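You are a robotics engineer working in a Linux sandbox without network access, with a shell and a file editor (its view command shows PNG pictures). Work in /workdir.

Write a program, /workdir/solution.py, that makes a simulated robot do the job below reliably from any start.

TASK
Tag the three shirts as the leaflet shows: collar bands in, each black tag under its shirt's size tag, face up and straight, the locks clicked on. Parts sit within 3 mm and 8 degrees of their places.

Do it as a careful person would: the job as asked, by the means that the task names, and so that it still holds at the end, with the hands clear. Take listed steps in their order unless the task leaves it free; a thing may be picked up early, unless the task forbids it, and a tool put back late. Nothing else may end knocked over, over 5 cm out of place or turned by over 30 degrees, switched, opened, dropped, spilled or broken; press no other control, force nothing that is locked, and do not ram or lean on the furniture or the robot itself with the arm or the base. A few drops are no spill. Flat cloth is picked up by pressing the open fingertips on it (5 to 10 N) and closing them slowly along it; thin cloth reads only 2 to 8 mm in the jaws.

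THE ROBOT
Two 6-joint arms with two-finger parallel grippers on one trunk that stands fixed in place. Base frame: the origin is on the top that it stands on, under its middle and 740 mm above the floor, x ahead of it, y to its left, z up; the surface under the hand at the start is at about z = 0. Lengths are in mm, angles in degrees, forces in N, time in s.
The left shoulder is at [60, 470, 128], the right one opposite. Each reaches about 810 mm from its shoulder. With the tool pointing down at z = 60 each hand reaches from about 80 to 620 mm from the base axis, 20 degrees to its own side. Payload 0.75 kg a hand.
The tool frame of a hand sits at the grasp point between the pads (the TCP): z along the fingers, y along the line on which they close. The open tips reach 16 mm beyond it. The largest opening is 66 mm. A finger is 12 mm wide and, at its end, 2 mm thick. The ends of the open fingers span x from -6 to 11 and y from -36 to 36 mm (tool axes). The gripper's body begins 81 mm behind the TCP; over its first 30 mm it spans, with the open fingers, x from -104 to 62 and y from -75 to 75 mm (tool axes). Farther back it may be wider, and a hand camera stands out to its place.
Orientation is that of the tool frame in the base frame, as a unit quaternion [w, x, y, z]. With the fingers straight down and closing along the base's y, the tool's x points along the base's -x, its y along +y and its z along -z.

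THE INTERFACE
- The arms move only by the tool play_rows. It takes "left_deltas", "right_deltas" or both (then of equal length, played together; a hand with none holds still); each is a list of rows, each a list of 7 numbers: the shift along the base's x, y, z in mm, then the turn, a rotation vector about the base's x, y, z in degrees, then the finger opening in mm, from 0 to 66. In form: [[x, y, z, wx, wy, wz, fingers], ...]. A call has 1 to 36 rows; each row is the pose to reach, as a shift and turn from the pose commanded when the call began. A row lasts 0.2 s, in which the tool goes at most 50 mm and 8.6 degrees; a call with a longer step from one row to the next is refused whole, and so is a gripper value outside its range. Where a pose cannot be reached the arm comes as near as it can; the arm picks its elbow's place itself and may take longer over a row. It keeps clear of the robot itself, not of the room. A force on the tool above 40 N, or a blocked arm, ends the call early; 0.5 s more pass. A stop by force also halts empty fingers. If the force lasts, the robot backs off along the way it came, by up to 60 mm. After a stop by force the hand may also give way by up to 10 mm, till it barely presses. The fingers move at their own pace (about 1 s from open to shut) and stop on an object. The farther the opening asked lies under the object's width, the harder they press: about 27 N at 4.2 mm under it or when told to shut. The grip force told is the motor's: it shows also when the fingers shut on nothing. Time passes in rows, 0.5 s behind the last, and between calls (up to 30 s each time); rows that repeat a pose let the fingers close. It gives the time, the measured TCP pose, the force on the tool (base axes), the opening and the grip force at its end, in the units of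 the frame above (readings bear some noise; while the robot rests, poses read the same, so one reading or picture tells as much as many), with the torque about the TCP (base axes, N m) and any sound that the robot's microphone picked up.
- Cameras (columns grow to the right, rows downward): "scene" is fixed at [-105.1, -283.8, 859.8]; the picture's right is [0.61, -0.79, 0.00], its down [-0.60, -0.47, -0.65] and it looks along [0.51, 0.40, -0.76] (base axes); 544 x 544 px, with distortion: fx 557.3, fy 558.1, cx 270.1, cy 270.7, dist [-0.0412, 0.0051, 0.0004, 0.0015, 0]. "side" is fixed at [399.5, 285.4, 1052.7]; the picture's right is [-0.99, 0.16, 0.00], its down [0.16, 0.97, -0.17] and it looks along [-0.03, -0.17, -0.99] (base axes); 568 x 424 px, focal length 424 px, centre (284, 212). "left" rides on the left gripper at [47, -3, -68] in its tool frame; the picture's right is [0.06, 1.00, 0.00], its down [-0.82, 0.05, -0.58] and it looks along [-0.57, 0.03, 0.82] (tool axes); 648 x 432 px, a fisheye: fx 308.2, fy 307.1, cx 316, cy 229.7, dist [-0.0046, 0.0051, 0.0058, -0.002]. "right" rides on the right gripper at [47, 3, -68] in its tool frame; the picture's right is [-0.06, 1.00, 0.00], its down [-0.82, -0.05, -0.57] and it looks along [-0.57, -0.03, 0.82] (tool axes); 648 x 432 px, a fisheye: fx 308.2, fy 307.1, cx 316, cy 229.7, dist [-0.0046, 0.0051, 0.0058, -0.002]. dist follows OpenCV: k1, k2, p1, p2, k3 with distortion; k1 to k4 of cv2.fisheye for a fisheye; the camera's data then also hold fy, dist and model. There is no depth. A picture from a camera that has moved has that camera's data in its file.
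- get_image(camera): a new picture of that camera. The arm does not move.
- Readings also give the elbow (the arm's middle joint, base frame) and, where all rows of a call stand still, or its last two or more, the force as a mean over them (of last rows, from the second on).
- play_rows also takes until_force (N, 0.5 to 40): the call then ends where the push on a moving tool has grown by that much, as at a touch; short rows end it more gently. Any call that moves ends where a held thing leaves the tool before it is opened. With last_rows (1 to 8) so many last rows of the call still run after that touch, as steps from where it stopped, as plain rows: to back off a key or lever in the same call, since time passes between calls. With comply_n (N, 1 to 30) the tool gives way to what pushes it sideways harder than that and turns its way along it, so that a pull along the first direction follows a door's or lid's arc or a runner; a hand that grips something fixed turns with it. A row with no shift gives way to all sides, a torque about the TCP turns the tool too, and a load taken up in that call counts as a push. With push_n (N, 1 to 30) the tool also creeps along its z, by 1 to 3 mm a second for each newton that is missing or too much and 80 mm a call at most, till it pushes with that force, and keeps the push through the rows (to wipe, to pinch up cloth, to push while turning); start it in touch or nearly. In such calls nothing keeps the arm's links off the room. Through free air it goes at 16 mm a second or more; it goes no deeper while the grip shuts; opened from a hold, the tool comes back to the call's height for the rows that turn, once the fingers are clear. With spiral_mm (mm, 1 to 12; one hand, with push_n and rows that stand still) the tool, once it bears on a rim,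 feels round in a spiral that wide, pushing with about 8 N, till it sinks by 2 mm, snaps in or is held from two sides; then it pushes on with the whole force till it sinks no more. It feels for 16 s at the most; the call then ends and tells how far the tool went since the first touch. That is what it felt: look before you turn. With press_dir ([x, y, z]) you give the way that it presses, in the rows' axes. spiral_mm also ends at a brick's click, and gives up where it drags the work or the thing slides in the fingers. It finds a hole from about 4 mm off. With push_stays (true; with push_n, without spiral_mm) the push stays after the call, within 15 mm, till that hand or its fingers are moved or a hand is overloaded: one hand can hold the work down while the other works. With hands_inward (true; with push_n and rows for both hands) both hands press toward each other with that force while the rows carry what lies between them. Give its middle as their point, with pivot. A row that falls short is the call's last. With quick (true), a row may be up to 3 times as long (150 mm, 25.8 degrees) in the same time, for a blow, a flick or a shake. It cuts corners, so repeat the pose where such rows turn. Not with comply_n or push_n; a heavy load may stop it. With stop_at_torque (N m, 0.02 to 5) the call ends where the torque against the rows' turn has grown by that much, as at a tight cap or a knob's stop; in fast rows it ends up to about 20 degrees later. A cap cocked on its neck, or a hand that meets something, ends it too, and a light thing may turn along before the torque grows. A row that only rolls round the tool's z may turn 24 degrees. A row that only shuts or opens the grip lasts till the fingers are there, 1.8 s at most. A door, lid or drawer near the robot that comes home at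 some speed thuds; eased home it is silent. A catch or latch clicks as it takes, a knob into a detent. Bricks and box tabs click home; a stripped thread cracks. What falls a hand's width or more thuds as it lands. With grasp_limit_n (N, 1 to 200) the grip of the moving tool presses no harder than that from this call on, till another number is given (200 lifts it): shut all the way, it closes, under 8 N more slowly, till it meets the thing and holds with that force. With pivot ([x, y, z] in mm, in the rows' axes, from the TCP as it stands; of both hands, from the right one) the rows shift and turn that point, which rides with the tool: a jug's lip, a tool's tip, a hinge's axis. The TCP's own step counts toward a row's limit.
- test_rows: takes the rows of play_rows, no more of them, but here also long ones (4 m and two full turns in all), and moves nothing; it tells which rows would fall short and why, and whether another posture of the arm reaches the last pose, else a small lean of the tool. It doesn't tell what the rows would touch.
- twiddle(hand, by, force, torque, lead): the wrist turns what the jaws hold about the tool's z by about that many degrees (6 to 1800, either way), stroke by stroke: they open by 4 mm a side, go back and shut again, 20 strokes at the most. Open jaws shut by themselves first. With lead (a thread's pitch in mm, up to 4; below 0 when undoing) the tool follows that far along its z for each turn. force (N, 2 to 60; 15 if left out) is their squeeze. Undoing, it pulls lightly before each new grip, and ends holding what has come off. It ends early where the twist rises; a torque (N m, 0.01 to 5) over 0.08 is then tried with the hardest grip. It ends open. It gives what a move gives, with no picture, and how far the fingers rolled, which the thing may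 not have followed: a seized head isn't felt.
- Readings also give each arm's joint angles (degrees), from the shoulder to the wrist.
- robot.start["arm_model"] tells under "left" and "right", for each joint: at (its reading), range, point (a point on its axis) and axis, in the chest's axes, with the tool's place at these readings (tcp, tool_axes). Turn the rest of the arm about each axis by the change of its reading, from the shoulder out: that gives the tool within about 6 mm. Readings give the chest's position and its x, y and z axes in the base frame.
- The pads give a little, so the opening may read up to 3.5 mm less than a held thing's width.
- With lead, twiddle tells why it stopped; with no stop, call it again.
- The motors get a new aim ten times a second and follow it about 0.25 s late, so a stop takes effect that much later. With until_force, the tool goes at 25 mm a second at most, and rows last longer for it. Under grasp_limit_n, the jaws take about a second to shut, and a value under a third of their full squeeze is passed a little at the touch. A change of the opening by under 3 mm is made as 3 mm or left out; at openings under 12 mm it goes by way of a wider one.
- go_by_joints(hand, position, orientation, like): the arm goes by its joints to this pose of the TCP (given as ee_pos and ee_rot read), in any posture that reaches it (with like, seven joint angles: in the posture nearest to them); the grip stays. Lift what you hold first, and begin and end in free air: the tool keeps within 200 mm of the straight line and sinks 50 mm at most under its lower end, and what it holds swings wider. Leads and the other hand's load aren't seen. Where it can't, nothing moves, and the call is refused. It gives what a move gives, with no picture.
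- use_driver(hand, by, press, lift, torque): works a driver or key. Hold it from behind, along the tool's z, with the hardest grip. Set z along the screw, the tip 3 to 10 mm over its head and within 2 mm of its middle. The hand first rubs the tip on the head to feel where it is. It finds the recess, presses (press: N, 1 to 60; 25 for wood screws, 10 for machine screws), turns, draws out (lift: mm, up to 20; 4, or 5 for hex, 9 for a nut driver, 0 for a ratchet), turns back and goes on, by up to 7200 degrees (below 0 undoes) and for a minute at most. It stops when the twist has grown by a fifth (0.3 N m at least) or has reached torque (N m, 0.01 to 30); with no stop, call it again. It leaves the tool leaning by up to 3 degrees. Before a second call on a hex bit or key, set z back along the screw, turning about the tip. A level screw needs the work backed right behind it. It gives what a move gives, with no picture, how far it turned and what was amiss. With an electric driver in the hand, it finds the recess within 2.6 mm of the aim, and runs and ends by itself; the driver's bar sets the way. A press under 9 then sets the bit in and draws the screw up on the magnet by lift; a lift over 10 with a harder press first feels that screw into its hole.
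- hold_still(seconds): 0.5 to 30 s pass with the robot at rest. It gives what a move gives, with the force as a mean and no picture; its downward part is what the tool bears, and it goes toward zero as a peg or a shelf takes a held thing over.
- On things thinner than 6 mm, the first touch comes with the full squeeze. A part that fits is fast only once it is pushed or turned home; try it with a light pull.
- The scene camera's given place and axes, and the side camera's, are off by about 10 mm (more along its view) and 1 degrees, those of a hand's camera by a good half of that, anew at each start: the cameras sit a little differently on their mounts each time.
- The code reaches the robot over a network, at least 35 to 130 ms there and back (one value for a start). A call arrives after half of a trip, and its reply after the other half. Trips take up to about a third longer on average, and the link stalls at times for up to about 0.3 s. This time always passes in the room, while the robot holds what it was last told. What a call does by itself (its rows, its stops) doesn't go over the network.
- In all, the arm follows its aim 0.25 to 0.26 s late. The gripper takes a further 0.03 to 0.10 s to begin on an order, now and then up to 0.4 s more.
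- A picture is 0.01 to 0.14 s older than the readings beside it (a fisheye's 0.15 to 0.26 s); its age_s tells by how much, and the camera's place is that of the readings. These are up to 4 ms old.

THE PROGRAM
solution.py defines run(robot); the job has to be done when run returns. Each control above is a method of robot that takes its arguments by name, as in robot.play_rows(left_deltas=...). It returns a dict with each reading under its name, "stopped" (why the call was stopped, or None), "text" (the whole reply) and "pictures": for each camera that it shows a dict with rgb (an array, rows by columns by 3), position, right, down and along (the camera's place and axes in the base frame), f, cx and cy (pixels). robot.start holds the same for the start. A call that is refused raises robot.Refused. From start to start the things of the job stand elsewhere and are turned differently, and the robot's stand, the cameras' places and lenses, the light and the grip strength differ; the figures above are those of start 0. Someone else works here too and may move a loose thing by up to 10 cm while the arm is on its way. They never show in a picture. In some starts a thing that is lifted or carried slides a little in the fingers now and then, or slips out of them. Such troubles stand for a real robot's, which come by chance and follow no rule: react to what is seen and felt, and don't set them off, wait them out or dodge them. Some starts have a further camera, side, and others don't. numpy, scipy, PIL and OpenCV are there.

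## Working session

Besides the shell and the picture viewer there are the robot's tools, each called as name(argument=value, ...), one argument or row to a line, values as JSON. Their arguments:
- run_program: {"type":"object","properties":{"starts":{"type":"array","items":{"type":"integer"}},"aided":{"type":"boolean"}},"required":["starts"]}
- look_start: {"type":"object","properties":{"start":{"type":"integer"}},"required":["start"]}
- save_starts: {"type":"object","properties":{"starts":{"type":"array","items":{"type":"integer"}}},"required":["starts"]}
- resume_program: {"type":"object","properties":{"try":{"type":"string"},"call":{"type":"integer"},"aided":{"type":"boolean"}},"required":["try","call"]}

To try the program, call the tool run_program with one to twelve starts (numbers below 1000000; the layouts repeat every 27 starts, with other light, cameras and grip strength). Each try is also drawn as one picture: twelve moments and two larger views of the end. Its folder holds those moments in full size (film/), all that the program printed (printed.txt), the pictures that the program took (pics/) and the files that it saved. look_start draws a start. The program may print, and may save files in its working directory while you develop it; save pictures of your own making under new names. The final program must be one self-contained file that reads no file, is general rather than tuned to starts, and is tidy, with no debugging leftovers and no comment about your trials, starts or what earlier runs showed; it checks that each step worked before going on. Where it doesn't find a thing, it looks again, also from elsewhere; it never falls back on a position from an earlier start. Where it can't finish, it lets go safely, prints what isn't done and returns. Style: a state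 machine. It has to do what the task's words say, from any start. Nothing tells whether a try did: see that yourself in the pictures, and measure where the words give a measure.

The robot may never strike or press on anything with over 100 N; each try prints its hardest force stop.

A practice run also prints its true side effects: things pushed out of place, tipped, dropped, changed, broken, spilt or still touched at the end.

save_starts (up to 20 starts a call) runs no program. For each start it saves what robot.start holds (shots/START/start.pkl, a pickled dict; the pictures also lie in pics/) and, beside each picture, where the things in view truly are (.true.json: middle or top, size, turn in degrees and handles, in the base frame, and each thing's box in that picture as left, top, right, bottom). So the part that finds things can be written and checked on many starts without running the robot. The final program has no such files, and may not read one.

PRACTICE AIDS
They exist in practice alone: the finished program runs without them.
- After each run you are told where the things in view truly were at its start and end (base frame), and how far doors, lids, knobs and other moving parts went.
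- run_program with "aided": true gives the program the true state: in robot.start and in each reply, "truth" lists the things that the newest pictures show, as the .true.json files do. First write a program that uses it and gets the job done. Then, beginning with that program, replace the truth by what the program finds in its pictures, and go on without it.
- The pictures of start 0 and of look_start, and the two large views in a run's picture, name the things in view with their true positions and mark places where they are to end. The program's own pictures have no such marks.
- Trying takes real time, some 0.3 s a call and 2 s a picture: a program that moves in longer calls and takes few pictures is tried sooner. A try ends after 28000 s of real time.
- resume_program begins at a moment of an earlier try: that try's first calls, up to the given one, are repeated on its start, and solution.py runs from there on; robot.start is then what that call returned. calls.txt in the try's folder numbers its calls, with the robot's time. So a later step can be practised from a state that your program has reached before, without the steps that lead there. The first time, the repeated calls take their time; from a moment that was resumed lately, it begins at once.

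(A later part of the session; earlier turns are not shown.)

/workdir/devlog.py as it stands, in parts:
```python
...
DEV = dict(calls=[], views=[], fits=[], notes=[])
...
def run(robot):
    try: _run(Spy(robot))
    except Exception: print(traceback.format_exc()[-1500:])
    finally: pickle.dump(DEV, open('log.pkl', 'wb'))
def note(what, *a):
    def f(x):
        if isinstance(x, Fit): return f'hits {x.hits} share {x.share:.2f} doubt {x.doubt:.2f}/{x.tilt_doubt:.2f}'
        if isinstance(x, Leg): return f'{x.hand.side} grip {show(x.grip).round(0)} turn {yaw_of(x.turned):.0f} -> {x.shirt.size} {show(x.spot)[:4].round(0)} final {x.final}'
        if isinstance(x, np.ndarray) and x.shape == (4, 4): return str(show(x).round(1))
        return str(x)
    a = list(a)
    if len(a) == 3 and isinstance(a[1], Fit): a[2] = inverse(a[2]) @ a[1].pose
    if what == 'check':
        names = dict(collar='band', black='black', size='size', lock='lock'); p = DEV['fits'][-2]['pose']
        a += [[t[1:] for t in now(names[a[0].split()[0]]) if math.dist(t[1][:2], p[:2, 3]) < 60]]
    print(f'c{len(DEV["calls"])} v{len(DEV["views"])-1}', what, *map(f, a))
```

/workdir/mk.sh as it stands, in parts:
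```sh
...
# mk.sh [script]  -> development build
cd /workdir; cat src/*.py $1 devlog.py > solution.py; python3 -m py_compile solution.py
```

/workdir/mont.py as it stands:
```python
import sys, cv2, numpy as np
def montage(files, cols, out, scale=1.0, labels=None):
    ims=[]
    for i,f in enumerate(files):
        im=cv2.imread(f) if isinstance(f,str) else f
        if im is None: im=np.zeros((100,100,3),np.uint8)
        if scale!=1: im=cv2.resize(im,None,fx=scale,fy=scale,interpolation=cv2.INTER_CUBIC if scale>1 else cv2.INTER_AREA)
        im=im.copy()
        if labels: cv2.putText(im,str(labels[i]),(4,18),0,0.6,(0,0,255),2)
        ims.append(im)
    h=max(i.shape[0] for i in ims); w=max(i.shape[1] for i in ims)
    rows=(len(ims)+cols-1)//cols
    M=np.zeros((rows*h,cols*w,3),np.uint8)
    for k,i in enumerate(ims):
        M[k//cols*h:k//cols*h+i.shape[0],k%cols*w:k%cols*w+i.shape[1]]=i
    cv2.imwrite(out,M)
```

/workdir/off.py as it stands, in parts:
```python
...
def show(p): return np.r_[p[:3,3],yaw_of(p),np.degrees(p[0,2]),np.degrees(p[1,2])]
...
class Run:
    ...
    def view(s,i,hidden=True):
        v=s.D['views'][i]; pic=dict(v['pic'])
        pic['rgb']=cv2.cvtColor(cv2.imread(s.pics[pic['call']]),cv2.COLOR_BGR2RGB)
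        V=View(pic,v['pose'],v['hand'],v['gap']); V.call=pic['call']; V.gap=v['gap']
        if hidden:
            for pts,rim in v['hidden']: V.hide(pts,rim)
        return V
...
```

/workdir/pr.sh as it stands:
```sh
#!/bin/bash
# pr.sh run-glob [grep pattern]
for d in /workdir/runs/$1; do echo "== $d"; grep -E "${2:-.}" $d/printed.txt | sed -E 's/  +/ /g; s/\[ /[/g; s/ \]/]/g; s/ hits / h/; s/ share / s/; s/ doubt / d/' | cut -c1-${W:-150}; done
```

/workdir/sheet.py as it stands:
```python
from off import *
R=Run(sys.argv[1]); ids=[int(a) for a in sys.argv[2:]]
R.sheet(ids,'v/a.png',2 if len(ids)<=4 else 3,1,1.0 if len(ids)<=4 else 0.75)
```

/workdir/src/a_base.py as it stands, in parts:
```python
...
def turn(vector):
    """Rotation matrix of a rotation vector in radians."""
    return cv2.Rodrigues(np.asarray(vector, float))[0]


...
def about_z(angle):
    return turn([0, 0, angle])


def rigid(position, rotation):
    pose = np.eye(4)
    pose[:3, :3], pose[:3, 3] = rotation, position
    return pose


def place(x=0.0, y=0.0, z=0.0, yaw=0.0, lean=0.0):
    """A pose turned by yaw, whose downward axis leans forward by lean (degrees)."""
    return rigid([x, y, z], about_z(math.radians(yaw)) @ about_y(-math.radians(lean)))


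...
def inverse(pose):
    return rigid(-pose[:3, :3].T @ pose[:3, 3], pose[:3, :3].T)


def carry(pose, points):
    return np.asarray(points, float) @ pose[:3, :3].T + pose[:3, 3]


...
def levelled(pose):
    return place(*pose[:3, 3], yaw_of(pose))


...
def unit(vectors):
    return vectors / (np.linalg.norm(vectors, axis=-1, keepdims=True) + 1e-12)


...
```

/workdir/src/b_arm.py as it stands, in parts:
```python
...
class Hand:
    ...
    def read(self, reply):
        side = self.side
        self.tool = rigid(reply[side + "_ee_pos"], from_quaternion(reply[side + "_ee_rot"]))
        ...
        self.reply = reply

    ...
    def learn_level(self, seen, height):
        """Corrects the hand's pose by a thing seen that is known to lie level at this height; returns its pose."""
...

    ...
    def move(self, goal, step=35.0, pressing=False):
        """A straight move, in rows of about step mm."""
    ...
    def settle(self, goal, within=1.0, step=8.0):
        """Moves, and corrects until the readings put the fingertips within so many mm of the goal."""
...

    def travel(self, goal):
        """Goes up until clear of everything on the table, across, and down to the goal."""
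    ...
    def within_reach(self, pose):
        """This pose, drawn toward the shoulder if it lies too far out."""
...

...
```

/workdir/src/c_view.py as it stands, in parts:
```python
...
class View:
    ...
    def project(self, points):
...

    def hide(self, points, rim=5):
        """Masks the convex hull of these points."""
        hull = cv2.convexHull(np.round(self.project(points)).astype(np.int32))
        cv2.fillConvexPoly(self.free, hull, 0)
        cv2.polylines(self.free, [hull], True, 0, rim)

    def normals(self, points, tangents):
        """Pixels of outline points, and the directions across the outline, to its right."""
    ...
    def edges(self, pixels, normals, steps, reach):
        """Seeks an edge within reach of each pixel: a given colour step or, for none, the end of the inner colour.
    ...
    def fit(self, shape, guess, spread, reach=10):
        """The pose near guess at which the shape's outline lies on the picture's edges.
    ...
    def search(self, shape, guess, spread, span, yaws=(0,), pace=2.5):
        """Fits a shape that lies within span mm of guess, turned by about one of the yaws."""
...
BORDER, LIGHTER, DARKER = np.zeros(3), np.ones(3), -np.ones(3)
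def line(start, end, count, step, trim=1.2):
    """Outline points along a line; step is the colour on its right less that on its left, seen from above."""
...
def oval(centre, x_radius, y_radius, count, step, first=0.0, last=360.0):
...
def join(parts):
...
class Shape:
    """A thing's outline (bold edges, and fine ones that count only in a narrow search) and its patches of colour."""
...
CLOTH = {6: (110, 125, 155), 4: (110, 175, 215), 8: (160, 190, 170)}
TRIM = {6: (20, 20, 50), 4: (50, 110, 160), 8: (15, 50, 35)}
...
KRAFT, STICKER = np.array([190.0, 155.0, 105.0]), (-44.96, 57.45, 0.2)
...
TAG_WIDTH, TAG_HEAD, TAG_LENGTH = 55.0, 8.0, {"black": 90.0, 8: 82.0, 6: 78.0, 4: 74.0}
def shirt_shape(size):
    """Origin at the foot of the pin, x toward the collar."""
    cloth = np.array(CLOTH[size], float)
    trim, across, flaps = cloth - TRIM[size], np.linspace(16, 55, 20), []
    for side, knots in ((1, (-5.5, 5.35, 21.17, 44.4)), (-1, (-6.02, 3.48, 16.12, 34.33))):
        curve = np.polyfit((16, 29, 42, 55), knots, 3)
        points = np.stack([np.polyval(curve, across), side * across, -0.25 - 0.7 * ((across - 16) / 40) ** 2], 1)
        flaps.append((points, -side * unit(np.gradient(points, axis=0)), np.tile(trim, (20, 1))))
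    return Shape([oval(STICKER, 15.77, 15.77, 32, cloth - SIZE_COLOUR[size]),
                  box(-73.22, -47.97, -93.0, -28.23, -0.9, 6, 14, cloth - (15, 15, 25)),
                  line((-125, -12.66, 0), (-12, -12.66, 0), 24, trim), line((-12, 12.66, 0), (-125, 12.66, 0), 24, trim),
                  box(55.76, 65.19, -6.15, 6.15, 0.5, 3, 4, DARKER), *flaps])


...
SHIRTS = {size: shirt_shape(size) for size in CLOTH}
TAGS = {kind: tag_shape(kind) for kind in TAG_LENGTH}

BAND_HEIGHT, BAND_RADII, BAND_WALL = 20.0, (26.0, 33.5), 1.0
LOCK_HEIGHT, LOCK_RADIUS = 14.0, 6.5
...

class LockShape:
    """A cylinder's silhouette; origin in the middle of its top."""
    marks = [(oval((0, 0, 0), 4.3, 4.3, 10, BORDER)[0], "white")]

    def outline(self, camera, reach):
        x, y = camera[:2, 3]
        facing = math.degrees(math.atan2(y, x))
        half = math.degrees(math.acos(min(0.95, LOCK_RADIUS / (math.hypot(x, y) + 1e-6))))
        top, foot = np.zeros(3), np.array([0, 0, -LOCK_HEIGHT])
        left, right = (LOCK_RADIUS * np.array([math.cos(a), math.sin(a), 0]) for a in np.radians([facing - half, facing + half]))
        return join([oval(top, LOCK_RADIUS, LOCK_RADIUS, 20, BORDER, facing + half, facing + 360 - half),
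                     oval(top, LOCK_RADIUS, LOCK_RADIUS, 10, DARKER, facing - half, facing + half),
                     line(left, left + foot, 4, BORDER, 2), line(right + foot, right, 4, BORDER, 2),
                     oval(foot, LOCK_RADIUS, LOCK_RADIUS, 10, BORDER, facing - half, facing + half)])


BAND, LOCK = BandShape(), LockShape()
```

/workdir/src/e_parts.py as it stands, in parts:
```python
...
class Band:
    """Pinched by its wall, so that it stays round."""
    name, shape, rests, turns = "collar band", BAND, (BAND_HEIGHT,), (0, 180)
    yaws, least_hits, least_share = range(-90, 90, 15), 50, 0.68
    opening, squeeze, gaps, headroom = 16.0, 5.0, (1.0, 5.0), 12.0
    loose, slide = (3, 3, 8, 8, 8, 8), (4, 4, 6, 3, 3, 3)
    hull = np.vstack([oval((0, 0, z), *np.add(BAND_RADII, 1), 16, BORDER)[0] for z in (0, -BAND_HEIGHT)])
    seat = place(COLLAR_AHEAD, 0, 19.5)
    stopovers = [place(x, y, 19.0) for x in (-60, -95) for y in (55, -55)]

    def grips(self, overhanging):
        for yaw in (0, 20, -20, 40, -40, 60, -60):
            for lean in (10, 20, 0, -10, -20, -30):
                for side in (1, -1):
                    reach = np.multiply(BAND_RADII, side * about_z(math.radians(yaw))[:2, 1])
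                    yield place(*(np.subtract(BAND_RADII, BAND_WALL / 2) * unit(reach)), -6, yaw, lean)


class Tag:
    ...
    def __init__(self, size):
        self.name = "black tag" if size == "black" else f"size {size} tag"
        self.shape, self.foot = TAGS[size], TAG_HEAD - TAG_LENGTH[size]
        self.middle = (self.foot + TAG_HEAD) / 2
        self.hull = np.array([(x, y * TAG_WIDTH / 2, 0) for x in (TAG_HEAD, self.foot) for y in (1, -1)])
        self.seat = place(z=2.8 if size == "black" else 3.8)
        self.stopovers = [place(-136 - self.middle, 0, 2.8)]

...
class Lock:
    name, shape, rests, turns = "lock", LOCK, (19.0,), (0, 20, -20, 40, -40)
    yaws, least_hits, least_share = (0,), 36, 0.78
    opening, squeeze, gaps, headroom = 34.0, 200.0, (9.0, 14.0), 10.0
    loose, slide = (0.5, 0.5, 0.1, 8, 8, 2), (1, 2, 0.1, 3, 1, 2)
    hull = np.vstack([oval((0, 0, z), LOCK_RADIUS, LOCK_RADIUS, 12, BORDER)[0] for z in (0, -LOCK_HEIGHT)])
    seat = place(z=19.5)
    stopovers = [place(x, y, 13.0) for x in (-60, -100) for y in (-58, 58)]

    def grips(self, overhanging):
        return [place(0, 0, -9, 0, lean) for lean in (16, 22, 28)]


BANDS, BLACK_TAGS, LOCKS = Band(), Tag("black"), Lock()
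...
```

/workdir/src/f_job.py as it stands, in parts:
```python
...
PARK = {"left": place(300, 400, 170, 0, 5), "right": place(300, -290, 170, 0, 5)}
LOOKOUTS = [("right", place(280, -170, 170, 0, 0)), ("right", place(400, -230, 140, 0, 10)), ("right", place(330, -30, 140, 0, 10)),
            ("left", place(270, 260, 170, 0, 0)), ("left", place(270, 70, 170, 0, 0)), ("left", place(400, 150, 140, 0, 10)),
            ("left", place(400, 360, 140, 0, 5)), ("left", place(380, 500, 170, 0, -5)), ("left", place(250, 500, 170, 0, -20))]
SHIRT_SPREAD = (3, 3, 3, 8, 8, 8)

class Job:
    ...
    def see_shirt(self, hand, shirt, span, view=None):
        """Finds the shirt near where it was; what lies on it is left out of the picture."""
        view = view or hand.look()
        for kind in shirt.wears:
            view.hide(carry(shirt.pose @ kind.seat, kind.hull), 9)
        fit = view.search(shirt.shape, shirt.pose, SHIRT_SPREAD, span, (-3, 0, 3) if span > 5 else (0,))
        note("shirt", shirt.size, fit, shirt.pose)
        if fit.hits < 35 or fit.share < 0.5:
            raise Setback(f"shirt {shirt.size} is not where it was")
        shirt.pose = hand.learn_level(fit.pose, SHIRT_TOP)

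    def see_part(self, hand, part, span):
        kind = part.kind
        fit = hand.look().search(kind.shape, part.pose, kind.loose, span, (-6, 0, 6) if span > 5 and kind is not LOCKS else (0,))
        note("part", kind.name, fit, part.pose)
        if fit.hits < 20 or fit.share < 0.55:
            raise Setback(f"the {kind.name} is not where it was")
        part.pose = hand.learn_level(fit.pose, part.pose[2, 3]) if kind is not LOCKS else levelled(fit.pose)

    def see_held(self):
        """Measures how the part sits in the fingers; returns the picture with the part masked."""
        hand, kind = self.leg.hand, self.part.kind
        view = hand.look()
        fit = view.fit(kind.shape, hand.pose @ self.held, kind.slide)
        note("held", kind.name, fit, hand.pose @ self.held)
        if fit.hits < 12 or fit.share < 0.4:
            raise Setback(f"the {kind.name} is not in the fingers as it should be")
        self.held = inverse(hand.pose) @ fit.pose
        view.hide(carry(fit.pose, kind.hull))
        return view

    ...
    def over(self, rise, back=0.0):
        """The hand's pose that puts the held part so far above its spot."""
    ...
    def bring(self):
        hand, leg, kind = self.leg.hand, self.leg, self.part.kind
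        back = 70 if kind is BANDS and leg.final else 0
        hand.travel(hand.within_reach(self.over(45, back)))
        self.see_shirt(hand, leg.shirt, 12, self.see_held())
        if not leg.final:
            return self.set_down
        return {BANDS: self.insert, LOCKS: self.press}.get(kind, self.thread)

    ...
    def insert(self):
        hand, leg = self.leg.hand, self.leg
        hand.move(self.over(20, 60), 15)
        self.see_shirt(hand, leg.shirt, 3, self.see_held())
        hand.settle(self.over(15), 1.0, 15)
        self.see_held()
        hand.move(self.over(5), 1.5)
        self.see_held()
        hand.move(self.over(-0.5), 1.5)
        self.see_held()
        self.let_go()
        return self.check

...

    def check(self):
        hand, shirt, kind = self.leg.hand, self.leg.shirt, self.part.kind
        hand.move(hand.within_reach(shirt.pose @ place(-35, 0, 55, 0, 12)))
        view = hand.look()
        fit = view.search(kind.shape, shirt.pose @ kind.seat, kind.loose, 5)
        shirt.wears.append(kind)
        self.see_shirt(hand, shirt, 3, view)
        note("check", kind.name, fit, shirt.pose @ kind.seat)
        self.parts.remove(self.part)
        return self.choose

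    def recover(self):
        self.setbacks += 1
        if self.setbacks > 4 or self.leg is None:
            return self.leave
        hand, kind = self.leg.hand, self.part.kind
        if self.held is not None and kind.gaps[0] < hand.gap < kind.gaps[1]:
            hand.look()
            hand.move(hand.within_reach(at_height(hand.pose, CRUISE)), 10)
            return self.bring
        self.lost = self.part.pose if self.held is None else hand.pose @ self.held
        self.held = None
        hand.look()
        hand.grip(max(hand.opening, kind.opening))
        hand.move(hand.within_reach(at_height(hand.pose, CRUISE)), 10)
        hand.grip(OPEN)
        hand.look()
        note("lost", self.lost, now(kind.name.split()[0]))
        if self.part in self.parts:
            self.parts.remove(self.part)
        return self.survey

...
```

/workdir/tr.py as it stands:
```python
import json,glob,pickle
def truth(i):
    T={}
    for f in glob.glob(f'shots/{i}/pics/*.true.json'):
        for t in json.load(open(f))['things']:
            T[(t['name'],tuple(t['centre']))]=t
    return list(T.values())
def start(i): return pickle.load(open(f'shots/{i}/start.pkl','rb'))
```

```bash
cd /workdir && ./pr.sh '020*' | head -120
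```

```text
== /workdir/runs/020_start0
c8 v0 fingers left h96 s1.00 d0.16/0.22 [-4.8 1.9 6.6 0.2 -0. 0.4]
c14 v1 fingers right h96 s1.00 d0.16/0.22 [0.3 -3.8 6.4 0.3 -0. 0.1]
c16 v2 spot shirt 8 h172 s1.00 d0.44/0.42 [326.2 -181.8 22.9 -3.4 -0.7 1.9]
c16 v2 spot shirt 4 h157 s1.00 d1.09/0.33 [338.4 30.3 13. -3.5 -0.8 2.5]
c18 v15 spot lock h45 s0.94 d1.71/0.94 [483.7 -190.3 18.4 0. -0. -0.1]
c18 v15 spot lock h42 s0.88 d1.71/0.94 [518.2 -234.1 18.9 -0. 0. -0.2]
c20 v16 spot shirt 4 h116 s0.96 d0.64/0.46 [335.1 40.7 24.5 -4. -0.1 -0.7]
c20 v16 spot shirt 8 h105 s0.95 d0.79/0.48 [320.9 -170.8 23.1 -4.2 0. -0.4]
c20 v18 spot black tag h80 s0.98 d1.16/0.68 [538.5 8.4 15.3 -2.7 0.1 -0.1]
c20 v20 spot size 4 tag h106 s1.00 d1.18/0.61 [531.1 -73.3 16. -2.8 -0.4 0.3]
c23 v23 spot shirt 6 h174 s1.00 d0.45/0.39 [339.1 248.8 23.8 -3.4 -0.7 -0.1]
c23 v24 spot collar band h95 s0.99 d1.22/0.98 [210.1 461.6 18.9 5.7 0.1 0.9]
c23 v24 spot collar band h87 s0.91 d1.39/0.86 [290. 487.6 18.9 7.4 -0. 0.6]
c25 v29 spot shirt 6 h132 s1.00 d1.26/0.45 [337.8 247.3 19.2 -3.4 -0.3 0.5]
c25 v32 spot size 6 tag h106 s1.00 d1.40/0.67 [528.1 89.5 14.7 -1.8 0.3 0.2]
c27 v37 spot black tag h68 s0.83 d0.75/0.73 [535.1 173.1 16. -2.2 0.5 -0.1]
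c29 v42 spot black tag h82 s1.00 d0.68/0.73 [540.3 339.6 15.8 -2.2 0.2 0.]
c31 v46 spot collar band h94 s0.98 d0.96/0.98 [480. 468.4 19.5 -5.5 -0.5 0.2]
c39 v51 choose collar band left grip [0. 33. -6. -0. 0. 0.] turn -0 -> 4 [-95. -55. 19. -0.] final False
c41 v52 part collar band h96 s1.00 d0.92/2.42 [-2.2 6.2 0.9 1.3 -1.2 -0.4]
c43 v53 part collar band h78 s1.00 d1.02/2.24 [0.8 0.2 0.1 -1. 0. 0.9]
c46 v53 gap 3.0
c48 v54 held collar band h50 s0.96 d1.22/2.33 [1.3 0.5 1. -0.2 -0.3 1.3]
c51 v55 held collar band h48 s0.98 d1.39/2.48 [2.2 0.6 -1.1 5.3 -2.7 1.8]
c51 v55 shirt 4 h51 s0.98 d0.56/0.74 [-8.5 -3.2 0.5 0.7 0. -1.7]
c54 v56 held collar band h48 s1.00 d1.32/2.48 [0. 0. -0.3 -0.8 -0.1 0.6]
c61 v56 choose collar band right grip [0. 33. -6. -0. -10. 0.] turn -0 -> 8 [46. 0. 20. -0.] final True
c65 v57 part collar band h95 s0.99 d1.49/2.19 [5.6 3. -0.9 5.1 -1.4 0.5]
c67 v58 part collar band h70 s0.85 d1.34/1.97 [1.1 0. 0.3 -1.6 0.1 0.4]
c70 v58 gap 2.5
c72 v59 held collar band h43 s0.90 d1.78/1.75 [1.7 0.5 0.1 2.1 -1. 2.1]
c75 v60 held collar band h40 s0.87 d1.67/1.74 [0. 0.5 0.2 -0.9 0.7 0.7]
c75 v60 shirt 8 h93 s1.00 d0.74/0.75 [2.4 1.2 0.8 1.2 0.8 -1.6]
c77 v61 held collar band h41 s0.89 d1.64/1.75 [0.2 -0.2 -0.3 -0.3 -0.2 0.3]
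c77 v61 shirt 8 h77 s0.97 d0.82/0.85 [-0.4 0.3 -0.2 0.2 0.2 0.5]
c80 v62 held collar band h37 s0.80 d1.72/1.80 [0.1 -0.5 -0.3 -0. -0.9 -0.2]
c82 v63 held collar band h37 s0.80 d1.72/1.82 [0.1 0. -0. -0.4 -0.1 0.1]
c84 v64 held collar band h38 s0.83 d1.74/1.84 [0.2 0. 0.7 -0.3 0.2 0.8]
c89 v65 shirt 8 h141 s0.99 d0.29/0.31 [1.2 -0.1 0.2 -0.1 0. -0.5]
c89 v65 check collar band h57 s0.59 d0.82/1.64 [0.1 3.1 5.7 -4.7 4. -3.] [([367.0, -171.0, 37.0], -87.0, 10)]
c91 v65 choose collar band left grip [0. 33. -6. -0. -10. 0.] turn -0 -> 4 [46. 0. 20. -0.] final True
c94 v66 part collar band h96 s1.00 d1.15/2.42 [-0.2 1.7 0.7 1.2 -0.9 -0.8]
c96 v67 part collar band h5 s0.06 d5.57/2.88 [1.1 1.3 -1. -0.1 0.1 0.]
Setback: the collar band is not where it was
c99 v69 lost [479. 469.4 20. -4.3 0. 0.] [('collar band', [367.0, -171.0, 37.0], -87.0, 10), ('collar band', [288.0, 494.0, 10.0], -81.0, 0), ('collar
c101 v71 spot collar band h93 s0.97 d1.03/0.95 [561.7 471.4 17.3 -2.8 0.1 0.1]
c101 v72 spot size 8 tag h70 s1.00 d1.57/0.74 [531.4 257.4 15.9 -1.9 0.3 1.]
c109 v80 spot shirt 6 h174 s1.00 d0.45/0.40 [334.2 249.7 21.4 -3.3 1.2 -0.2]
c113 v84 spot shirt 6 h132 s1.00 d1.26/0.45 [337.5 247.5 19.6 -3.4 -0.1 0.4]
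c116 v86 spot shirt 4 h113 s0.99 d0.62/0.45 [334.5 38.5 21.2 -4. 0. 0.2]
c116 v86 spot shirt 8 h107 s0.96 d0.76/0.47 [320.6 -173.1 23.7 -4.1 0.3 0.6]
c118 v88 spot shirt 4 h158 s1.00 d1.01/0.32 [336.9 35.8 19.1 -3.6 -0.1 0.6]
c118 v88 spot shirt 8 h170 s1.00 d0.43/0.42 [324.2 -176.9 22.7 -3.5 0.1 0.2]
c122 v91 choose collar band left grip [0. 33. -6. -0. -10. 0.] turn -0 -> 4 [46. 0. 20. -0.] final True
c125 v92 part collar band h96 s1.00 d1.08/2.48 [-0.1 4.3 0.4 -1.7 -1.2 -0.6]
c127 v93 part collar band h77 s0.96 d0.97/2.24 [1.3 0.3 0.5 -1.2 0.3 0.8]
c133 v93 gap 2.5
c135 v94 held collar band h45 s0.92 d1.15/2.02 [1. 0.4 0.5 0.6 -0.2 0.8]
c138 v95 held collar band h46 s0.92 d1.25/2.06 [0.1 0. -0.2 -0.8 0.3 0.5]
c138 v95 shirt 4 h67 s1.00 d1.15/1.35 [-11.3 -0.4 -0.2 0.1 0.9 -1.3]
c140 v96 held collar band h47 s0.98 d1.25/2.08 [0.1 0.1 -0.2 -0.9 -0. 0.6]
c140 v96 shirt 4 h62 s1.00 d1.13/1.21 [-0.1 0.2 -0.2 -0. 0. 0.2]
c142 v97 held collar band h48 s0.98 d1.18/2.12 [0.2 -0.2 -0.4 -0.5 -0.4 0.4]
c144 v98 held collar band h46 s0.96 d1.15/2.13 [0. 0.2 1.7 0.1 1.5 2.6]
c146 v99 held collar band h41 s0.87 d1.28/1.95 [1.4 0.2 -0.2 -0.3 4.8 1.]
c151 v100 shirt 4 h141 s1.00 d0.29/0.32 [0.2 -1. 0. -0.1 -0.4 -0.]
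c151 v100 check collar band h94 s0.98 d0.56/1.91 [2.8 -0.1 -1.2 1.9 -0.6 0.7] [([377.0, 39.0, 32.0], -90.0, 0)]
c152 v100 choose collar band left grip [0. 33. -6. -0. -10. 0.] turn -0 -> 6 [46. 0. 20. -0.] final True
c154 v101 part collar band h96 s1.00 d0.90/2.57 [-1.2 8.1 -0.2 0.4 -1.5 -0.3]
c156 v102 part collar band h78 s0.97 d0.95/2.23 [0.8 -0.1 0.4 -1.1 0.2 0.8]
c159 v102 gap 2.9
c161 v103 held collar band h48 s0.96 d1.12/2.04 [-0.3 0.8 0.2 -0.5 -0.3 0.9]
c164 v104 held collar band h47 s0.94 d1.17/2.07 [0.2 -0. -0.2 -0.6 0.1 0.5]
c164 v104 shirt 6 h78 s0.99 d1.08/1.22 [-1.4 2.8 0.8 -0.3 0.3 -1.]
c166 v105 held collar band h50 s1.00 d1.14/2.09 [0. 0.1 -0. -0.6 -0.4 0.2]
c166 v105 shirt 6 h60 s1.00 d1.17/1.23 [-0. -0.1 -0.6 0. 0.3 -0.]
c170 v106 held collar band h50 s0.98 d0.80/2.05 [0.2 -0.2 -0.6 -0.2 0.2 0.8]
c172 v107 held collar band h44 s0.90 d1.12/2.09 [0.1 0.3 1.7 -0.1 1.8 1.8]
c174 v108 held collar band h14 s0.29 d1.76/2.28 [0.8 -1.4 1.3 -0.2 2.3 1.4]
Setback: the collar band is not in the fingers as it should be
c178 v110 held collar band h44 s0.88 d0.56/1.58 [0.5 0.3 0.5 -3. 10. -1.4]
c178 v110 shirt 6 h73 s0.97 d1.08/1.24 [-0.2 -0.8 0.7 -0. -0.2 0.2]
c180 v111 held collar band h46 s0.96 d0.53/1.56 [-0.1 0.1 -0. -0.9 0.5 0.2]
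c180 v111 shirt 6 h53 s1.00 d0.87/0.89 [-1.2 -0.9 -0.8 -0.2 0.6 -0.1]
c182 v112 held collar band h47 s0.98 d0.52/1.57 [0.1 0.1 -0.1 -0.6 -0. 0.3]
c184 v113 held collar band h45 s0.94 d0.54/1.49 [0.2 0.2 1.6 0.4 1.5 2.5]
c186 v114 held collar band h47 s0.96 d0.54/1.68 [-0.7 0.1 1.6 -0.9 -5.2 -0.4]
c191 v115 shirt 6 h140 s0.99 d0.28/0.30 [1.2 0.3 0.2 0.1 -0.2 0.1]
c191 v115 check collar band h93 s0.97 d0.54/1.87 [2.1 -0.4 -0.8 2.1 -0.7 1.] [([385.0, 251.0, 32.0], -88.0, 0)]
c191 v115 choose black tag left grip [-49. 0. -4. -0. -26. 0.] turn -0 -> 4 [-99. 0. 3. -0.] final False
c194 v116 part black tag h65 s0.97 d0.61/0.66 [-7.3 1.3 0.5 0.2 0.1 0.2]
c196 v117 part black tag h73 s0.89 d0.14/0.41 [-0.3 -0.5 -0.5 0.1 0. -0.3]
c199 v117 gap 54.8
c201 v118 held black tag h60 s0.83 d0.15/0.38 [-0.2 -0.6 0.1 0.1 -0.2 -0.1]
c205 v119 held black tag h63 s0.88 d0.14/0.30 [-0.4 0. 0.1 -0. -0.3 0.2]
c205 v119 shirt 4 h6 s0.40 d6.36/2.16 [2.1 -8.8 -0.9 -3.2 -3.2 0.1]
Setback: shirt 4 is not where it was
c209 v121 held black tag h66 s0.92 d0.14/0.30 [0. -0. -0. -0. -0. 0.]
c209 v121 shirt 4 h7 s0.54 d5.88/2.75 [0.6 -6.4 -2.7 -1.6 -1. 1.4]
Setback: shirt 4 is not where it was
c213 v123 held black tag h64 s0.89 d0.14/0.29 [-0. -0. 0. 0. 0. -0.]
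c213 v123 shirt 4 h8 s0.57 d5.86/2.19 [8. -8.9 -3. -2.2 0.3 -0.1]
Setback: shirt 4 is not where it was
```

```bash
cd /workdir && python3 sheet.py '020*' 96 97 62 106
```

```text
(no output)
```

View /workdir/v/a.png

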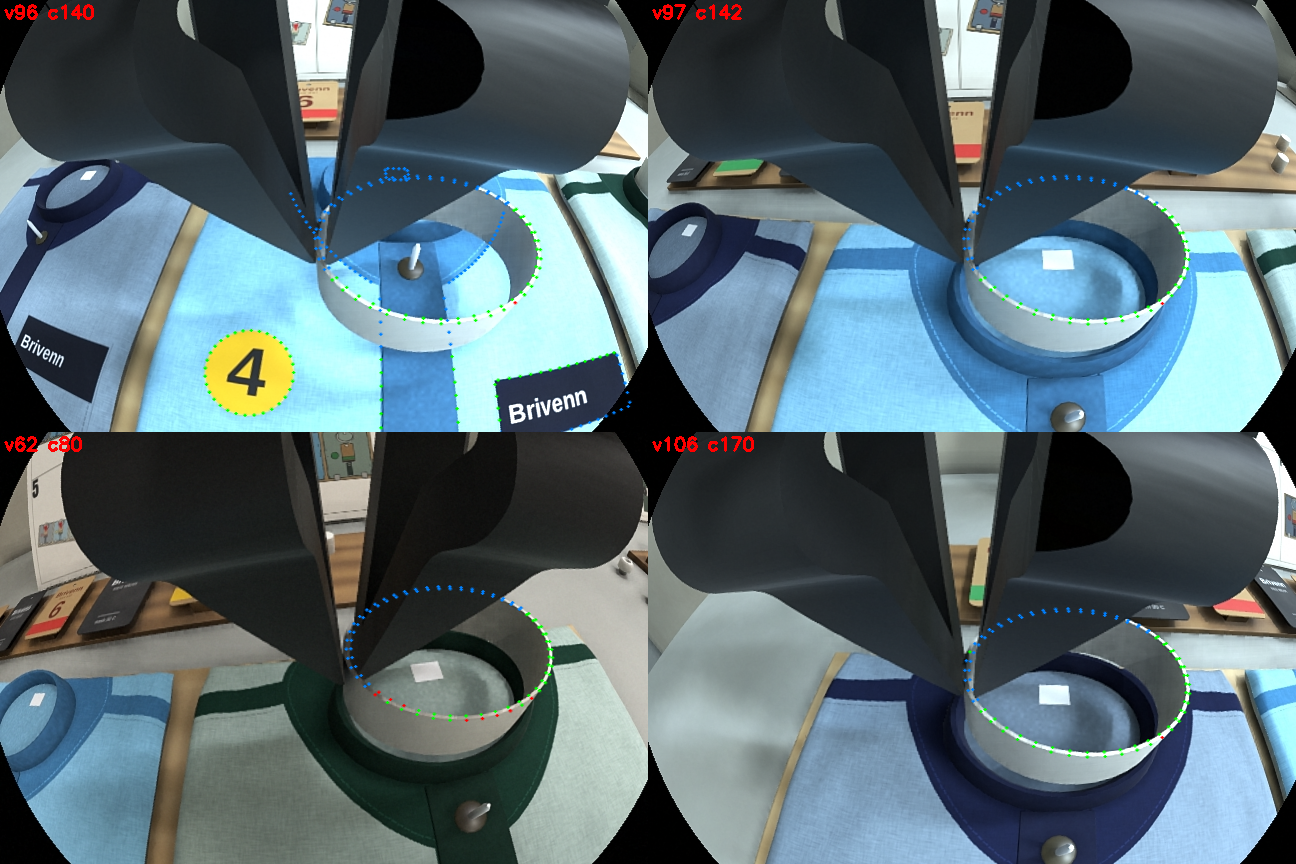

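```bash
cd /workdir && cat > ba5.py <<'E'
from off import *
from scipy.optimize import least_squares
R=Run('020*')
def shape(p,cam):
    a,b,w,h,k=p; x,y=cam[:2,3]; half=math.hypot(w,np.linalg.norm(cam[:3,3])/k)/2
    facing=math.degrees(math.atan2(y/b,x/a)); sp=math.degrees(math.acos(min(.95,1/math.hypot(x/a,y/b))))-12
    return join([oval((0,0,0),a+half,b+half,48,DARKER),oval((0,0,0),a-half,b-half,48,DARKER,360,0),
      oval((0,0,-h),a+w/2,b+w/2,20,BORDER,facing-sp,facing+sp),oval((0,0,-h),a-w/2,b-w/2,20,BORDER,facing+180+55,facing+180-55)])
p0=np.array([25.15,32.5,1.0,19.7,130.])
obs=[]
for f in R.fits:
    if f['shape']=='BAND' and f['share']>0.85 and f['view'] in (52,53,54,57,58,59,66,92,93,94,95,96,97,100,101,102,103,104,105,106,115):
        V=R.view(f['view'],False); cam=inverse(f['pose'])@V.pose
        class S:
            def outline(s,c,r): return shape(p0,cam)
        g=V.fit(S(),f['pose'],(3,3,5,4,4,4),4)
        pts,tg,st=shape(p0,cam); px,n=V.normals(carry(g.pose,pts),tg@g.pose[:3,:3].T); o,c,ins=V.edges(px,n,st,2.5)
        ok=ins&(c>6)&(np.abs(o)<2); obs.append((V,g.pose,cam,px+o[:,None]*n,n,ok,f['view']))
        print(f['view'],g.hits,'%.2f %.2f %.2f'%(g.share,g.doubt,g.tilt_doubt),[('%d %.2f'%(ok[s].sum(),np.median(o[s][ok[s]]) if ok[s].any() else 0)) for s in (slice(0,48),slice(48,96),slice(96,116),slice(116,136))],show(inverse(f['pose'])@g.pose).round(1))
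def res(x):
    out=[(x[0]+x[1]-57.65)*100]
    for i,(V,pose,cam,seen,n,ok,_) in enumerate(obs):
        d=x[5+6*i:11+6*i]; P=pose@rigid(d[3:],turn(d[:3]*0.01))
        out+=list(((V.project(carry(P,shape(x[:5],cam)[0]))-seen)*n).sum(1)[ok])
    return np.array(out)
s=least_squares(res,np.r_[p0,np.zeros(6*len(obs))],loss='soft_l1',f_scale=0.3,max_nfev=15,x_scale=np.r_[.1,.1,.1,.1,20,np.ones(6*len(obs))])
print(s.x[:5],np.median(np.abs(s.fun)))
E
python3 ba5.py
```

```text
52 127 0.93 0.27 0.63 ['48 -0.19', '47 -0.27', '14 0.15', '19 -0.01'] [-0.5  0.3  2.2  0.4  0.4 -0.6]
53 105 0.95 0.22 0.46 ['40 -0.27', '40 -0.28', '19 0.07', '10 -0.00'] [-0.7  0.3  1.9  1.6  1.  -1.1]
54 77 0.96 0.39 0.59 ['25 -0.47', '25 -0.21', '20 -0.04', '7 0.17'] [-0.8  0.4  2.   2.2  1.4 -1.5]
57 133 0.98 0.32 0.52 ['47 -0.16', '48 -0.34', '20 -0.02', '20 0.19'] [-1.   0.7  2.6  1.4  1.2 -0.9]
58 104 0.90 0.22 0.33 ['40 -0.15', '37 -0.23', '20 0.08', '16 -0.03'] [-1.4  0.8  2.3  3.2  1.3 -1.4]
59 57 0.74 0.35 0.60 ['23 -1.07', '23 -0.10', '20 -0.04', '7 0.27'] [-2.2  1.8  3.2  3.9  1.6 -2. ]
66 130 0.96 0.27 0.57 ['48 -0.20', '48 -0.27', '17 -0.06', '19 0.04'] [-0.7  0.4  1.8 -0.5  0.3  0.2]
92 129 0.95 0.29 0.58 ['48 -0.22', '48 -0.32', '18 -0.02', '19 0.10'] [-0.7  0.3  2.1  0.1  1.  -0.2]
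93 105 0.91 0.23 0.49 ['40 -0.18', '38 -0.27', '14 -0.01', '15 0.04'] [-0.9  0.3  1.6  0.8  0.8 -0.7]
94 67 0.85 0.34 0.51 ['24 -0.60', '25 -0.11', '20 -0.01', '8 0.13'] [-1.1  0.4  1.4  1.6  1.  -0.6]
95 76 0.96 0.25 0.51 ['24 -0.35', '25 -0.17', '20 0.03', '8 0.04'] [-1.1  0.4  1.5  2.2  1.1 -0.8]
96 76 0.96 0.35 0.49 ['24 -0.29', '24 -0.11', '20 0.02', '8 0.04'] [-1.2  0.2  1.6  3.4  1.1 -1.3]
97 71 0.90 0.37 0.51 ['24 -0.54', '25 -0.14', '20 0.03', '8 0.22'] [-1.5  0.4  2.1  3.6  1.4 -1.8]
100 117 0.86 0.47 1.19 ['47 0.21', '48 0.16', '10 -0.03', '20 0.05'] [-2.  -0.   1.6  0.2  0.1 -0.1]
101 135 0.99 0.27 0.62 ['48 -0.29', '48 -0.27', '20 0.05', '20 0.06'] [-0.7  0.2  2.1  0.2  0.5 -0.4]
102 103 0.90 0.21 0.47 ['40 -0.26', '39 -0.20', '19 0.19', '12 0.03'] [-1.   0.3  1.5  1.1  0.5 -0.8]
103 75 0.93 0.35 0.51 ['24 -0.38', '24 -0.18', '20 0.04', '8 0.09'] [-1.1  0.4  1.4  1.9  1.  -0.7]
104 74 0.93 0.33 0.50 ['24 -0.25', '23 -0.14', '20 0.05', '8 0.03'] [-1.3  0.4  1.9  2.6  1.1 -1.4]
105 76 0.96 0.25 0.55 ['25 -0.39', '24 -0.24', '20 -0.00', '8 0.07'] [-1.3  0.6  1.9  2.2  1.4 -1.1]
106 71 0.90 0.41 0.57 ['24 -0.22', '24 -0.30', '18 -0.01', '8 0.55'] [-1.5  0.6  2.3  2.9  1.4 -1.9]
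115 117 0.86 0.46 1.14 ['48 0.10', '48 0.04', '4 0.03', '20 0.05'] [-2.1 -0.1  1.6  0.9  0.1 -0.3]
[ 25.23  32.42   0.78  19.9  139.21] 0.15787120964829462
```

```bash
cd /workdir && python3 - <<'E'
s=open('src/c_view.py').read()
a=s.index('BAND_HEIGHT, BAND_RADII'); b=s.index('class LockShape')
s=s[:a]+'''BAND_HEIGHT, BAND_RADII, BAND_WALL = 20.0, np.array([25.3, 32.5]), 0.8
LOCK_HEIGHT, LOCK_RADIUS = 14.0, 6.5


class BandShape:
    """A band's bright rim, which looks thicker from afar, and its foot; origin in the middle of the rim."""
    marks = ()

    def __init__(self, in_collar):
        self.in_collar = in_collar

    def outline(self, camera, reach):
        half = math.hypot(BAND_WALL, np.linalg.norm(camera[:3, 3]) / 140) / 2
        parts = [oval((0, 0, 0), *(BAND_RADII + half), 48, DARKER), oval((0, 0, 0), *(BAND_RADII - half), 48, DARKER, 360, 0)]
        if reach <= 6:
            x, y = camera[:2, 3] / BAND_RADII
            facing, foot = math.degrees(math.atan2(y, x)), (0, 0, -BAND_HEIGHT)
            parts.append(oval(foot, *(BAND_RADII - BAND_WALL / 2), 20, BORDER, facing + 235, facing + 125))
            if not self.in_collar and math.hypot(x, y) > 1.2:
                wide = math.degrees(math.acos(1 / math.hypot(x, y))) - 12
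                parts.append(oval(foot, *(BAND_RADII + BAND_WALL / 2), 20, BORDER, facing - wide, facing + wide))
        return join(parts)


'''+s[b:]
s=s.replace('BAND, LOCK = BandShape(), LockShape()','BAND, SEATED_BAND, LOCK = BandShape(False), BandShape(True), LockShape()')
open('src/c_view.py','w').write(s)
s=open('src/e_parts.py').read()
s=s.replace('''    hull = np.vstack([oval((0, 0, z), *np.add(BAND_RADII, 1), 16, BORDER)[0] for z in (0, -BAND_HEIGHT)])
''','''    hulls = [np.vstack([oval((0, 0, z), *BAND_RADII, 2, BORDER, angle - 10, angle + 30)[0] for z in (0, -BAND_HEIGHT)])
             for angle in range(0, 360, 20)]
''')
s=s.replace("self.hull = np.array([(x, y * TAG_WIDTH / 2, 0) for x in (TAG_HEAD, self.foot) for y in (1, -1)])","self.hulls = [[(x, y * TAG_WIDTH / 2, 0) for x in (TAG_HEAD, self.foot) for y in (1, -1)]]")
s=s.replace("hull = np.vstack([oval((0, 0, z), LOCK_RADIUS, LOCK_RADIUS, 12, BORDER)[0] for z in (0, -LOCK_HEIGHT)])","hulls = [np.vstack([oval((0, 0, z), LOCK_RADIUS, LOCK_RADIUS, 12, BORDER)[0] for z in (0, -LOCK_HEIGHT)])]")
s=s.replace('''                    reach = np.multiply(BAND_RADII, side * about_z(math.radians(yaw))[:2, 1])
                    yield place(*(np.subtract(BAND_RADII, BAND_WALL / 2) * unit(reach)), -6, yaw, lean)''','''                    jaws = side * about_z(math.radians(yaw))[:2, 1]
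                    yield place(*(BAND_RADII * unit(BAND_RADII * jaws)), -6, yaw, lean)''')
open('src/e_parts.py','w').write(s)
E
cat > ba6.py <<'E'
from off import *
from scipy.optimize import least_squares
def extra(p,size):
    cloth=np.array(CLOTH[size],float); trim=cloth-TRIM[size]; out=[]
    for k,(side,far) in enumerate(((1,0),(1,1),(-1,0),(-1,1))):
        x0,x1=p[2*k:2*k+2]; z0,z1=p[8+2*(k//2):10+2*(k//2)]
        a,b=(x0,side*66,z0),(x1,side*88,z1)
        out.append(line(*((a,b) if (side>0)==bool(far) else (b,a)),8,trim,0))
    out.append(oval((p[12],0,p[13]),p[14],p[14],12,np.array(TRIM[size])-(80,70,60),50,310))
    return join(out)
p0=np.array([52,50.5,63,61.5,52,50.5,63,61.5,-1,-2,-1,-2,0,1.7,5.26])
obs=[]
for nm in ('020*','015*','014*','013*'):
  R=Run(nm); prev=None
  for f in R.fits:
    held=nm=='020*' and f['view'] in (62,97,106,112) and f['shape']=='BAND'
    if (f['shape'] or '').startswith('SHIRTS'): prev=f
    if held or ((f['shape'] or '').startswith('SHIRTS') and f['share']>0.9 and f['hits']>120 and len(obs)<45):
        size=int(prev['shape'][7]); V=R.view(f['view'],not held); pose=prev['pose']
        if np.linalg.norm(pose[:3,3]-V.pose[:3,3])>290: continue
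        if held:
            for h in BANDS.hulls: V.hide(carry(f['pose'],h))
        pose=V.fit(SHIRTS[size],pose,(1,1,1,3,3,3),4).pose
        pts,tg,st=join([SHIRTS[size].whole,extra(p0,size)]); px,n=V.normals(carry(pose,pts),tg@pose[:3,:3].T); o,c,ins=V.edges(px,n,st,5)
        ok=ins&(c>8); obs.append((V,pose,size,px+o[:,None]*n,n,ok,held))
print(len(obs))
def each(x,i):
    V,pose,size,seen,n,ok,_=obs[i]; d=x[15+6*i:21+6*i]; P=pose@rigid(d[3:],turn(d[:3]*0.01))
    return ((V.project(carry(P,np.vstack([SHIRTS[size].whole[0],extra(x[:15],size)[0]])))-seen)*n).sum(1)*ok
def res(x): return np.concatenate([each(x,i) for i in range(len(obs))])
from scipy.sparse import lil_matrix
m=len(obs[0][5]); J=lil_matrix((m*len(obs),15+6*len(obs))); J[:,:15]=1
for i in range(len(obs)): J[m*i:m*i+m,15+6*i:21+6*i]=1
s=least_squares(res,np.r_[p0,np.zeros(6*len(obs))],loss='soft_l1',f_scale=0.3,max_nfev=40,jac_sparsity=J)
print(s.x[:15])
for size in (6,4,8):
    E=np.array([np.where(obs[i][5],each(s.x,i),np.nan) for i in range(len(obs)) if obs[i][2]==size])[:,-44:]
    print(size,len(E),[(int(np.isfinite(E[:,a:b]).sum()),round(np.nanmedian(E[:,a:b]),2),round(np.nanmedian(np.abs(E[:,a:b])),2)) for a,b in ((0,8),(8,16),(16,24),(24,32),(32,44))])
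for i,o in enumerate(obs):
    if o[6]: e=np.abs(each(s.x,i))[o[5]]; print('held',len(e),np.percentile(e,[50,90]))
E
python3 ba6.py 2>&1 | sed 's/np.float64//g'
```

```text
17
[51.97 50.75 63.12 61.31 53.94 53.28 65.31 64.22 -0.45 -1.48 -1.76 -2.17  0.26  1.22  5.35]
6 6 [(38, (-0.06), (0.14)), (40, (-0.01), (0.19)), (23, (0.01), (0.26)), (27, (0.11), (0.3)), (44, (0.02), (0.27))]
4 5 [(21, (0.14), (0.23)), (23, (-0.03), (0.09)), (17, (0.29), (0.29)), (21, (0.31), (0.57)), (52, (-0.35), (0.43))]
8 6 [(24, (-0.0), (0.23)), (25, (0.11), (0.46)), (32, (-0.04), (0.25)), (35, (-0.11), (0.21)), (52, (0.23), (0.26))]
held 97 [0.33 0.81]
held 91 [0.29 0.78]
held 89 [0.27 0.61]
held 79 [0.21 0.68]
```

```bash
cd /workdir && python3 - <<'E'
s=open('src/c_view.py').read()
s=s.replace('''    return Shape([oval(STICKER''','''    stripes = [line(start, end, 8, trim, 0) for start, end in (
        ((50.75, 88, -1.5), (51.97, 66, -0.45)), ((63.12, 66, -0.45), (61.31, 88, -1.5)),
        ((53.94, -66, -1.75), (53.28, -88, -2.15)), ((64.22, -88, -2.15), (65.31, -66, -1.75)))]
    return Shape([oval(STICKER''')
s=s.replace('''3, 4, DARKER), *flaps])''','''3, 4, DARKER), *flaps, *stripes])''')
s=s.replace('''    def hide(self, points, rim=5):''','''    def hide_part(self, kind, pose, rim=5):
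        for hull in kind.hulls:
            self.hide(carry(pose, hull), rim)

    def hide(self, points, rim=5):''')
open('src/c_view.py','w').write(s)

s=open('src/e_parts.py').read()
s=s.replace('''    name, shape, rests, turns = "collar band", BAND, (BAND_HEIGHT,), (0, 180)''','''    name, shape, seated_shape, rests, turns = "collar band", BAND, SEATED_BAND, (BAND_HEIGHT,), (0, 180)''')
s=s.replace('''    name, shape, rests, turns = "lock", LOCK, (19.0,),''','''    name, shape, seated_shape, rests, turns = "lock", LOCK, LOCK, (19.0,),''')
s=s.replace('''        self.shape, self.foot = TAGS[size], TAG_HEAD - TAG_LENGTH[size]
''','''        self.shape = self.seated_shape = TAGS[size]
        self.foot = TAG_HEAD - TAG_LENGTH[size]
''')
open('src/e_parts.py','w').write(s)

s=open('src/f_job.py').read()
a=s.index('LOOKOUTS = '); b=s.index('SHIRT_SPREAD = ')
s=s[:a]+'''LOOKOUTS = [("right", place(290, -130, 170, 0, 10)), ("right", place(400, -170, 150, 0, 25)),
            ("left", place(290, 230, 170, 0, 10)), ("left", place(400, 110, 150, 0, 25)), ("left", place(400, 330, 150, 0, 25)),
            ("left", place(430, 480, 160, 0, 15)), ("left", place(290, 480, 170, 0, 0)), ("left", place(230, 500, 170, 0, -22))]
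'''+s[b:]
s=s.replace("view.hide(carry(shirt.pose @ kind.seat, kind.hull), 9)","view.hide_part(kind, shirt.pose @ kind.seat, 9)")
s=s.replace("view.hide(carry(fit.pose, kind.hull))","view.hide_part(kind, fit.pose)")
s=s.replace("part.pose = hand.learn_level(fit.pose, part.pose[2, 3]) if kind is not LOCKS else levelled(fit.pose)","part.pose = fit.pose")
s=s.replace('''        back = 70 if kind is BANDS and leg.final else 0
        hand.travel(hand.within_reach(self.over(45, back)))''','''        back = (leg.spot @ inverse(self.held))[0, 3] + 40
        hand.travel(hand.within_reach(self.over(45, back)))''')
s=s.replace('''        hand.move(self.over(20, 60), 15)
        self.see_shirt(hand, leg.shirt, 3, self.see_held())
        hand.settle(self.over(15), 1.0, 15)
        self.see_held()
        hand.move(self.over(5), 1.5)
        self.see_held()
        hand.move(self.over(-0.5), 1.5)
        self.see_held()
''','''        hand.move(self.over(40))
        hand.move(self.over(15), 8)
        self.see_shirt(hand, leg.shirt, 0, self.see_held())
        hand.settle(self.over(13), 1.0)
        hand.move(self.over(5), 1.5)
        self.see_shirt(hand, leg.shirt, 0, self.see_held(SEATED_BAND))
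        note("band", inverse(leg.shirt.pose @ leg.spot) @ hand.pose @ self.held)
        hand.move(self.over(-0.5), 1.5)
''')
s=s.replace('''    def see_held(self):''','''    def see_held(self, shape=None):''')
s=s.replace("fit = view.fit(kind.shape, hand.pose @ self.held, kind.slide)","fit = view.fit(shape or kind.shape, hand.pose @ self.held, kind.slide)")
a=s.index('    def check(self)'); b=s.index('    def recover(self)')
s=s[:a]+'''    def check(self):
        hand, shirt, kind = self.leg.hand, self.leg.shirt, self.part.kind
        hand.move(hand.within_reach(shirt.pose @ place(-30, 0, 60, 0, 15)))
        picture = hand.picture()
        view = hand.view(picture)
        view.hide_part(kind, shirt.pose @ kind.seat, 9)
        self.see_shirt(hand, shirt, 3, view)
        spread = (0.1, 0.1, 0.1, 0.3, 0.3, 3) if kind is LOCKS else kind.loose
        fit = hand.view(picture).search(kind.seated_shape, shirt.pose @ kind.seat, spread, 0 if kind is LOCKS else 5)
        shirt.wears.append(kind)
        note("check", kind.name, fit, shirt.pose @ kind.seat)
        self.parts.remove(self.part)
        self.setbacks = 0
        return self.choose

'''+s[b:]
open('src/f_job.py','w').write(s)
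s=open('devlog.py').read()
s=s.replace("p = DEV['fits'][-2]['pose']","p = DEV['fits'][-1]['pose']")
s=s.replace("        elif isinstance(v, dict)","XX")
s=s.replace("    except Exception: print(traceback.format_exc()[-1500:])\n    finally: pickle.dump(DEV, open('log.pkl', 'wb'))","    except Exception: print(traceback.format_exc()[-1000:])\n    finally:\n        pickle.dump(DEV, open('log.pkl', 'wb')); open('notes.txt', 'w').write('\\n'.join(DEV['notes']) + '\\n')")
s=s.replace('''    print(f'c{len(DEV["calls"])} v{len(DEV["views"])-1}', what, *map(f, a))''','''    DEV['notes'].append(' '.join([f'c{len(DEV["calls"])} v{len(DEV["views"])-1}', what, *map(f, a)]))
_print = print
def print(*a):
    note('PRINT', *a); _print(*a)''')
open('devlog.py','w').write(s)
E
sed -i 's/printed.txt/notes.txt/' pr.sh; ./mk.sh
```

```text
(no output)
```

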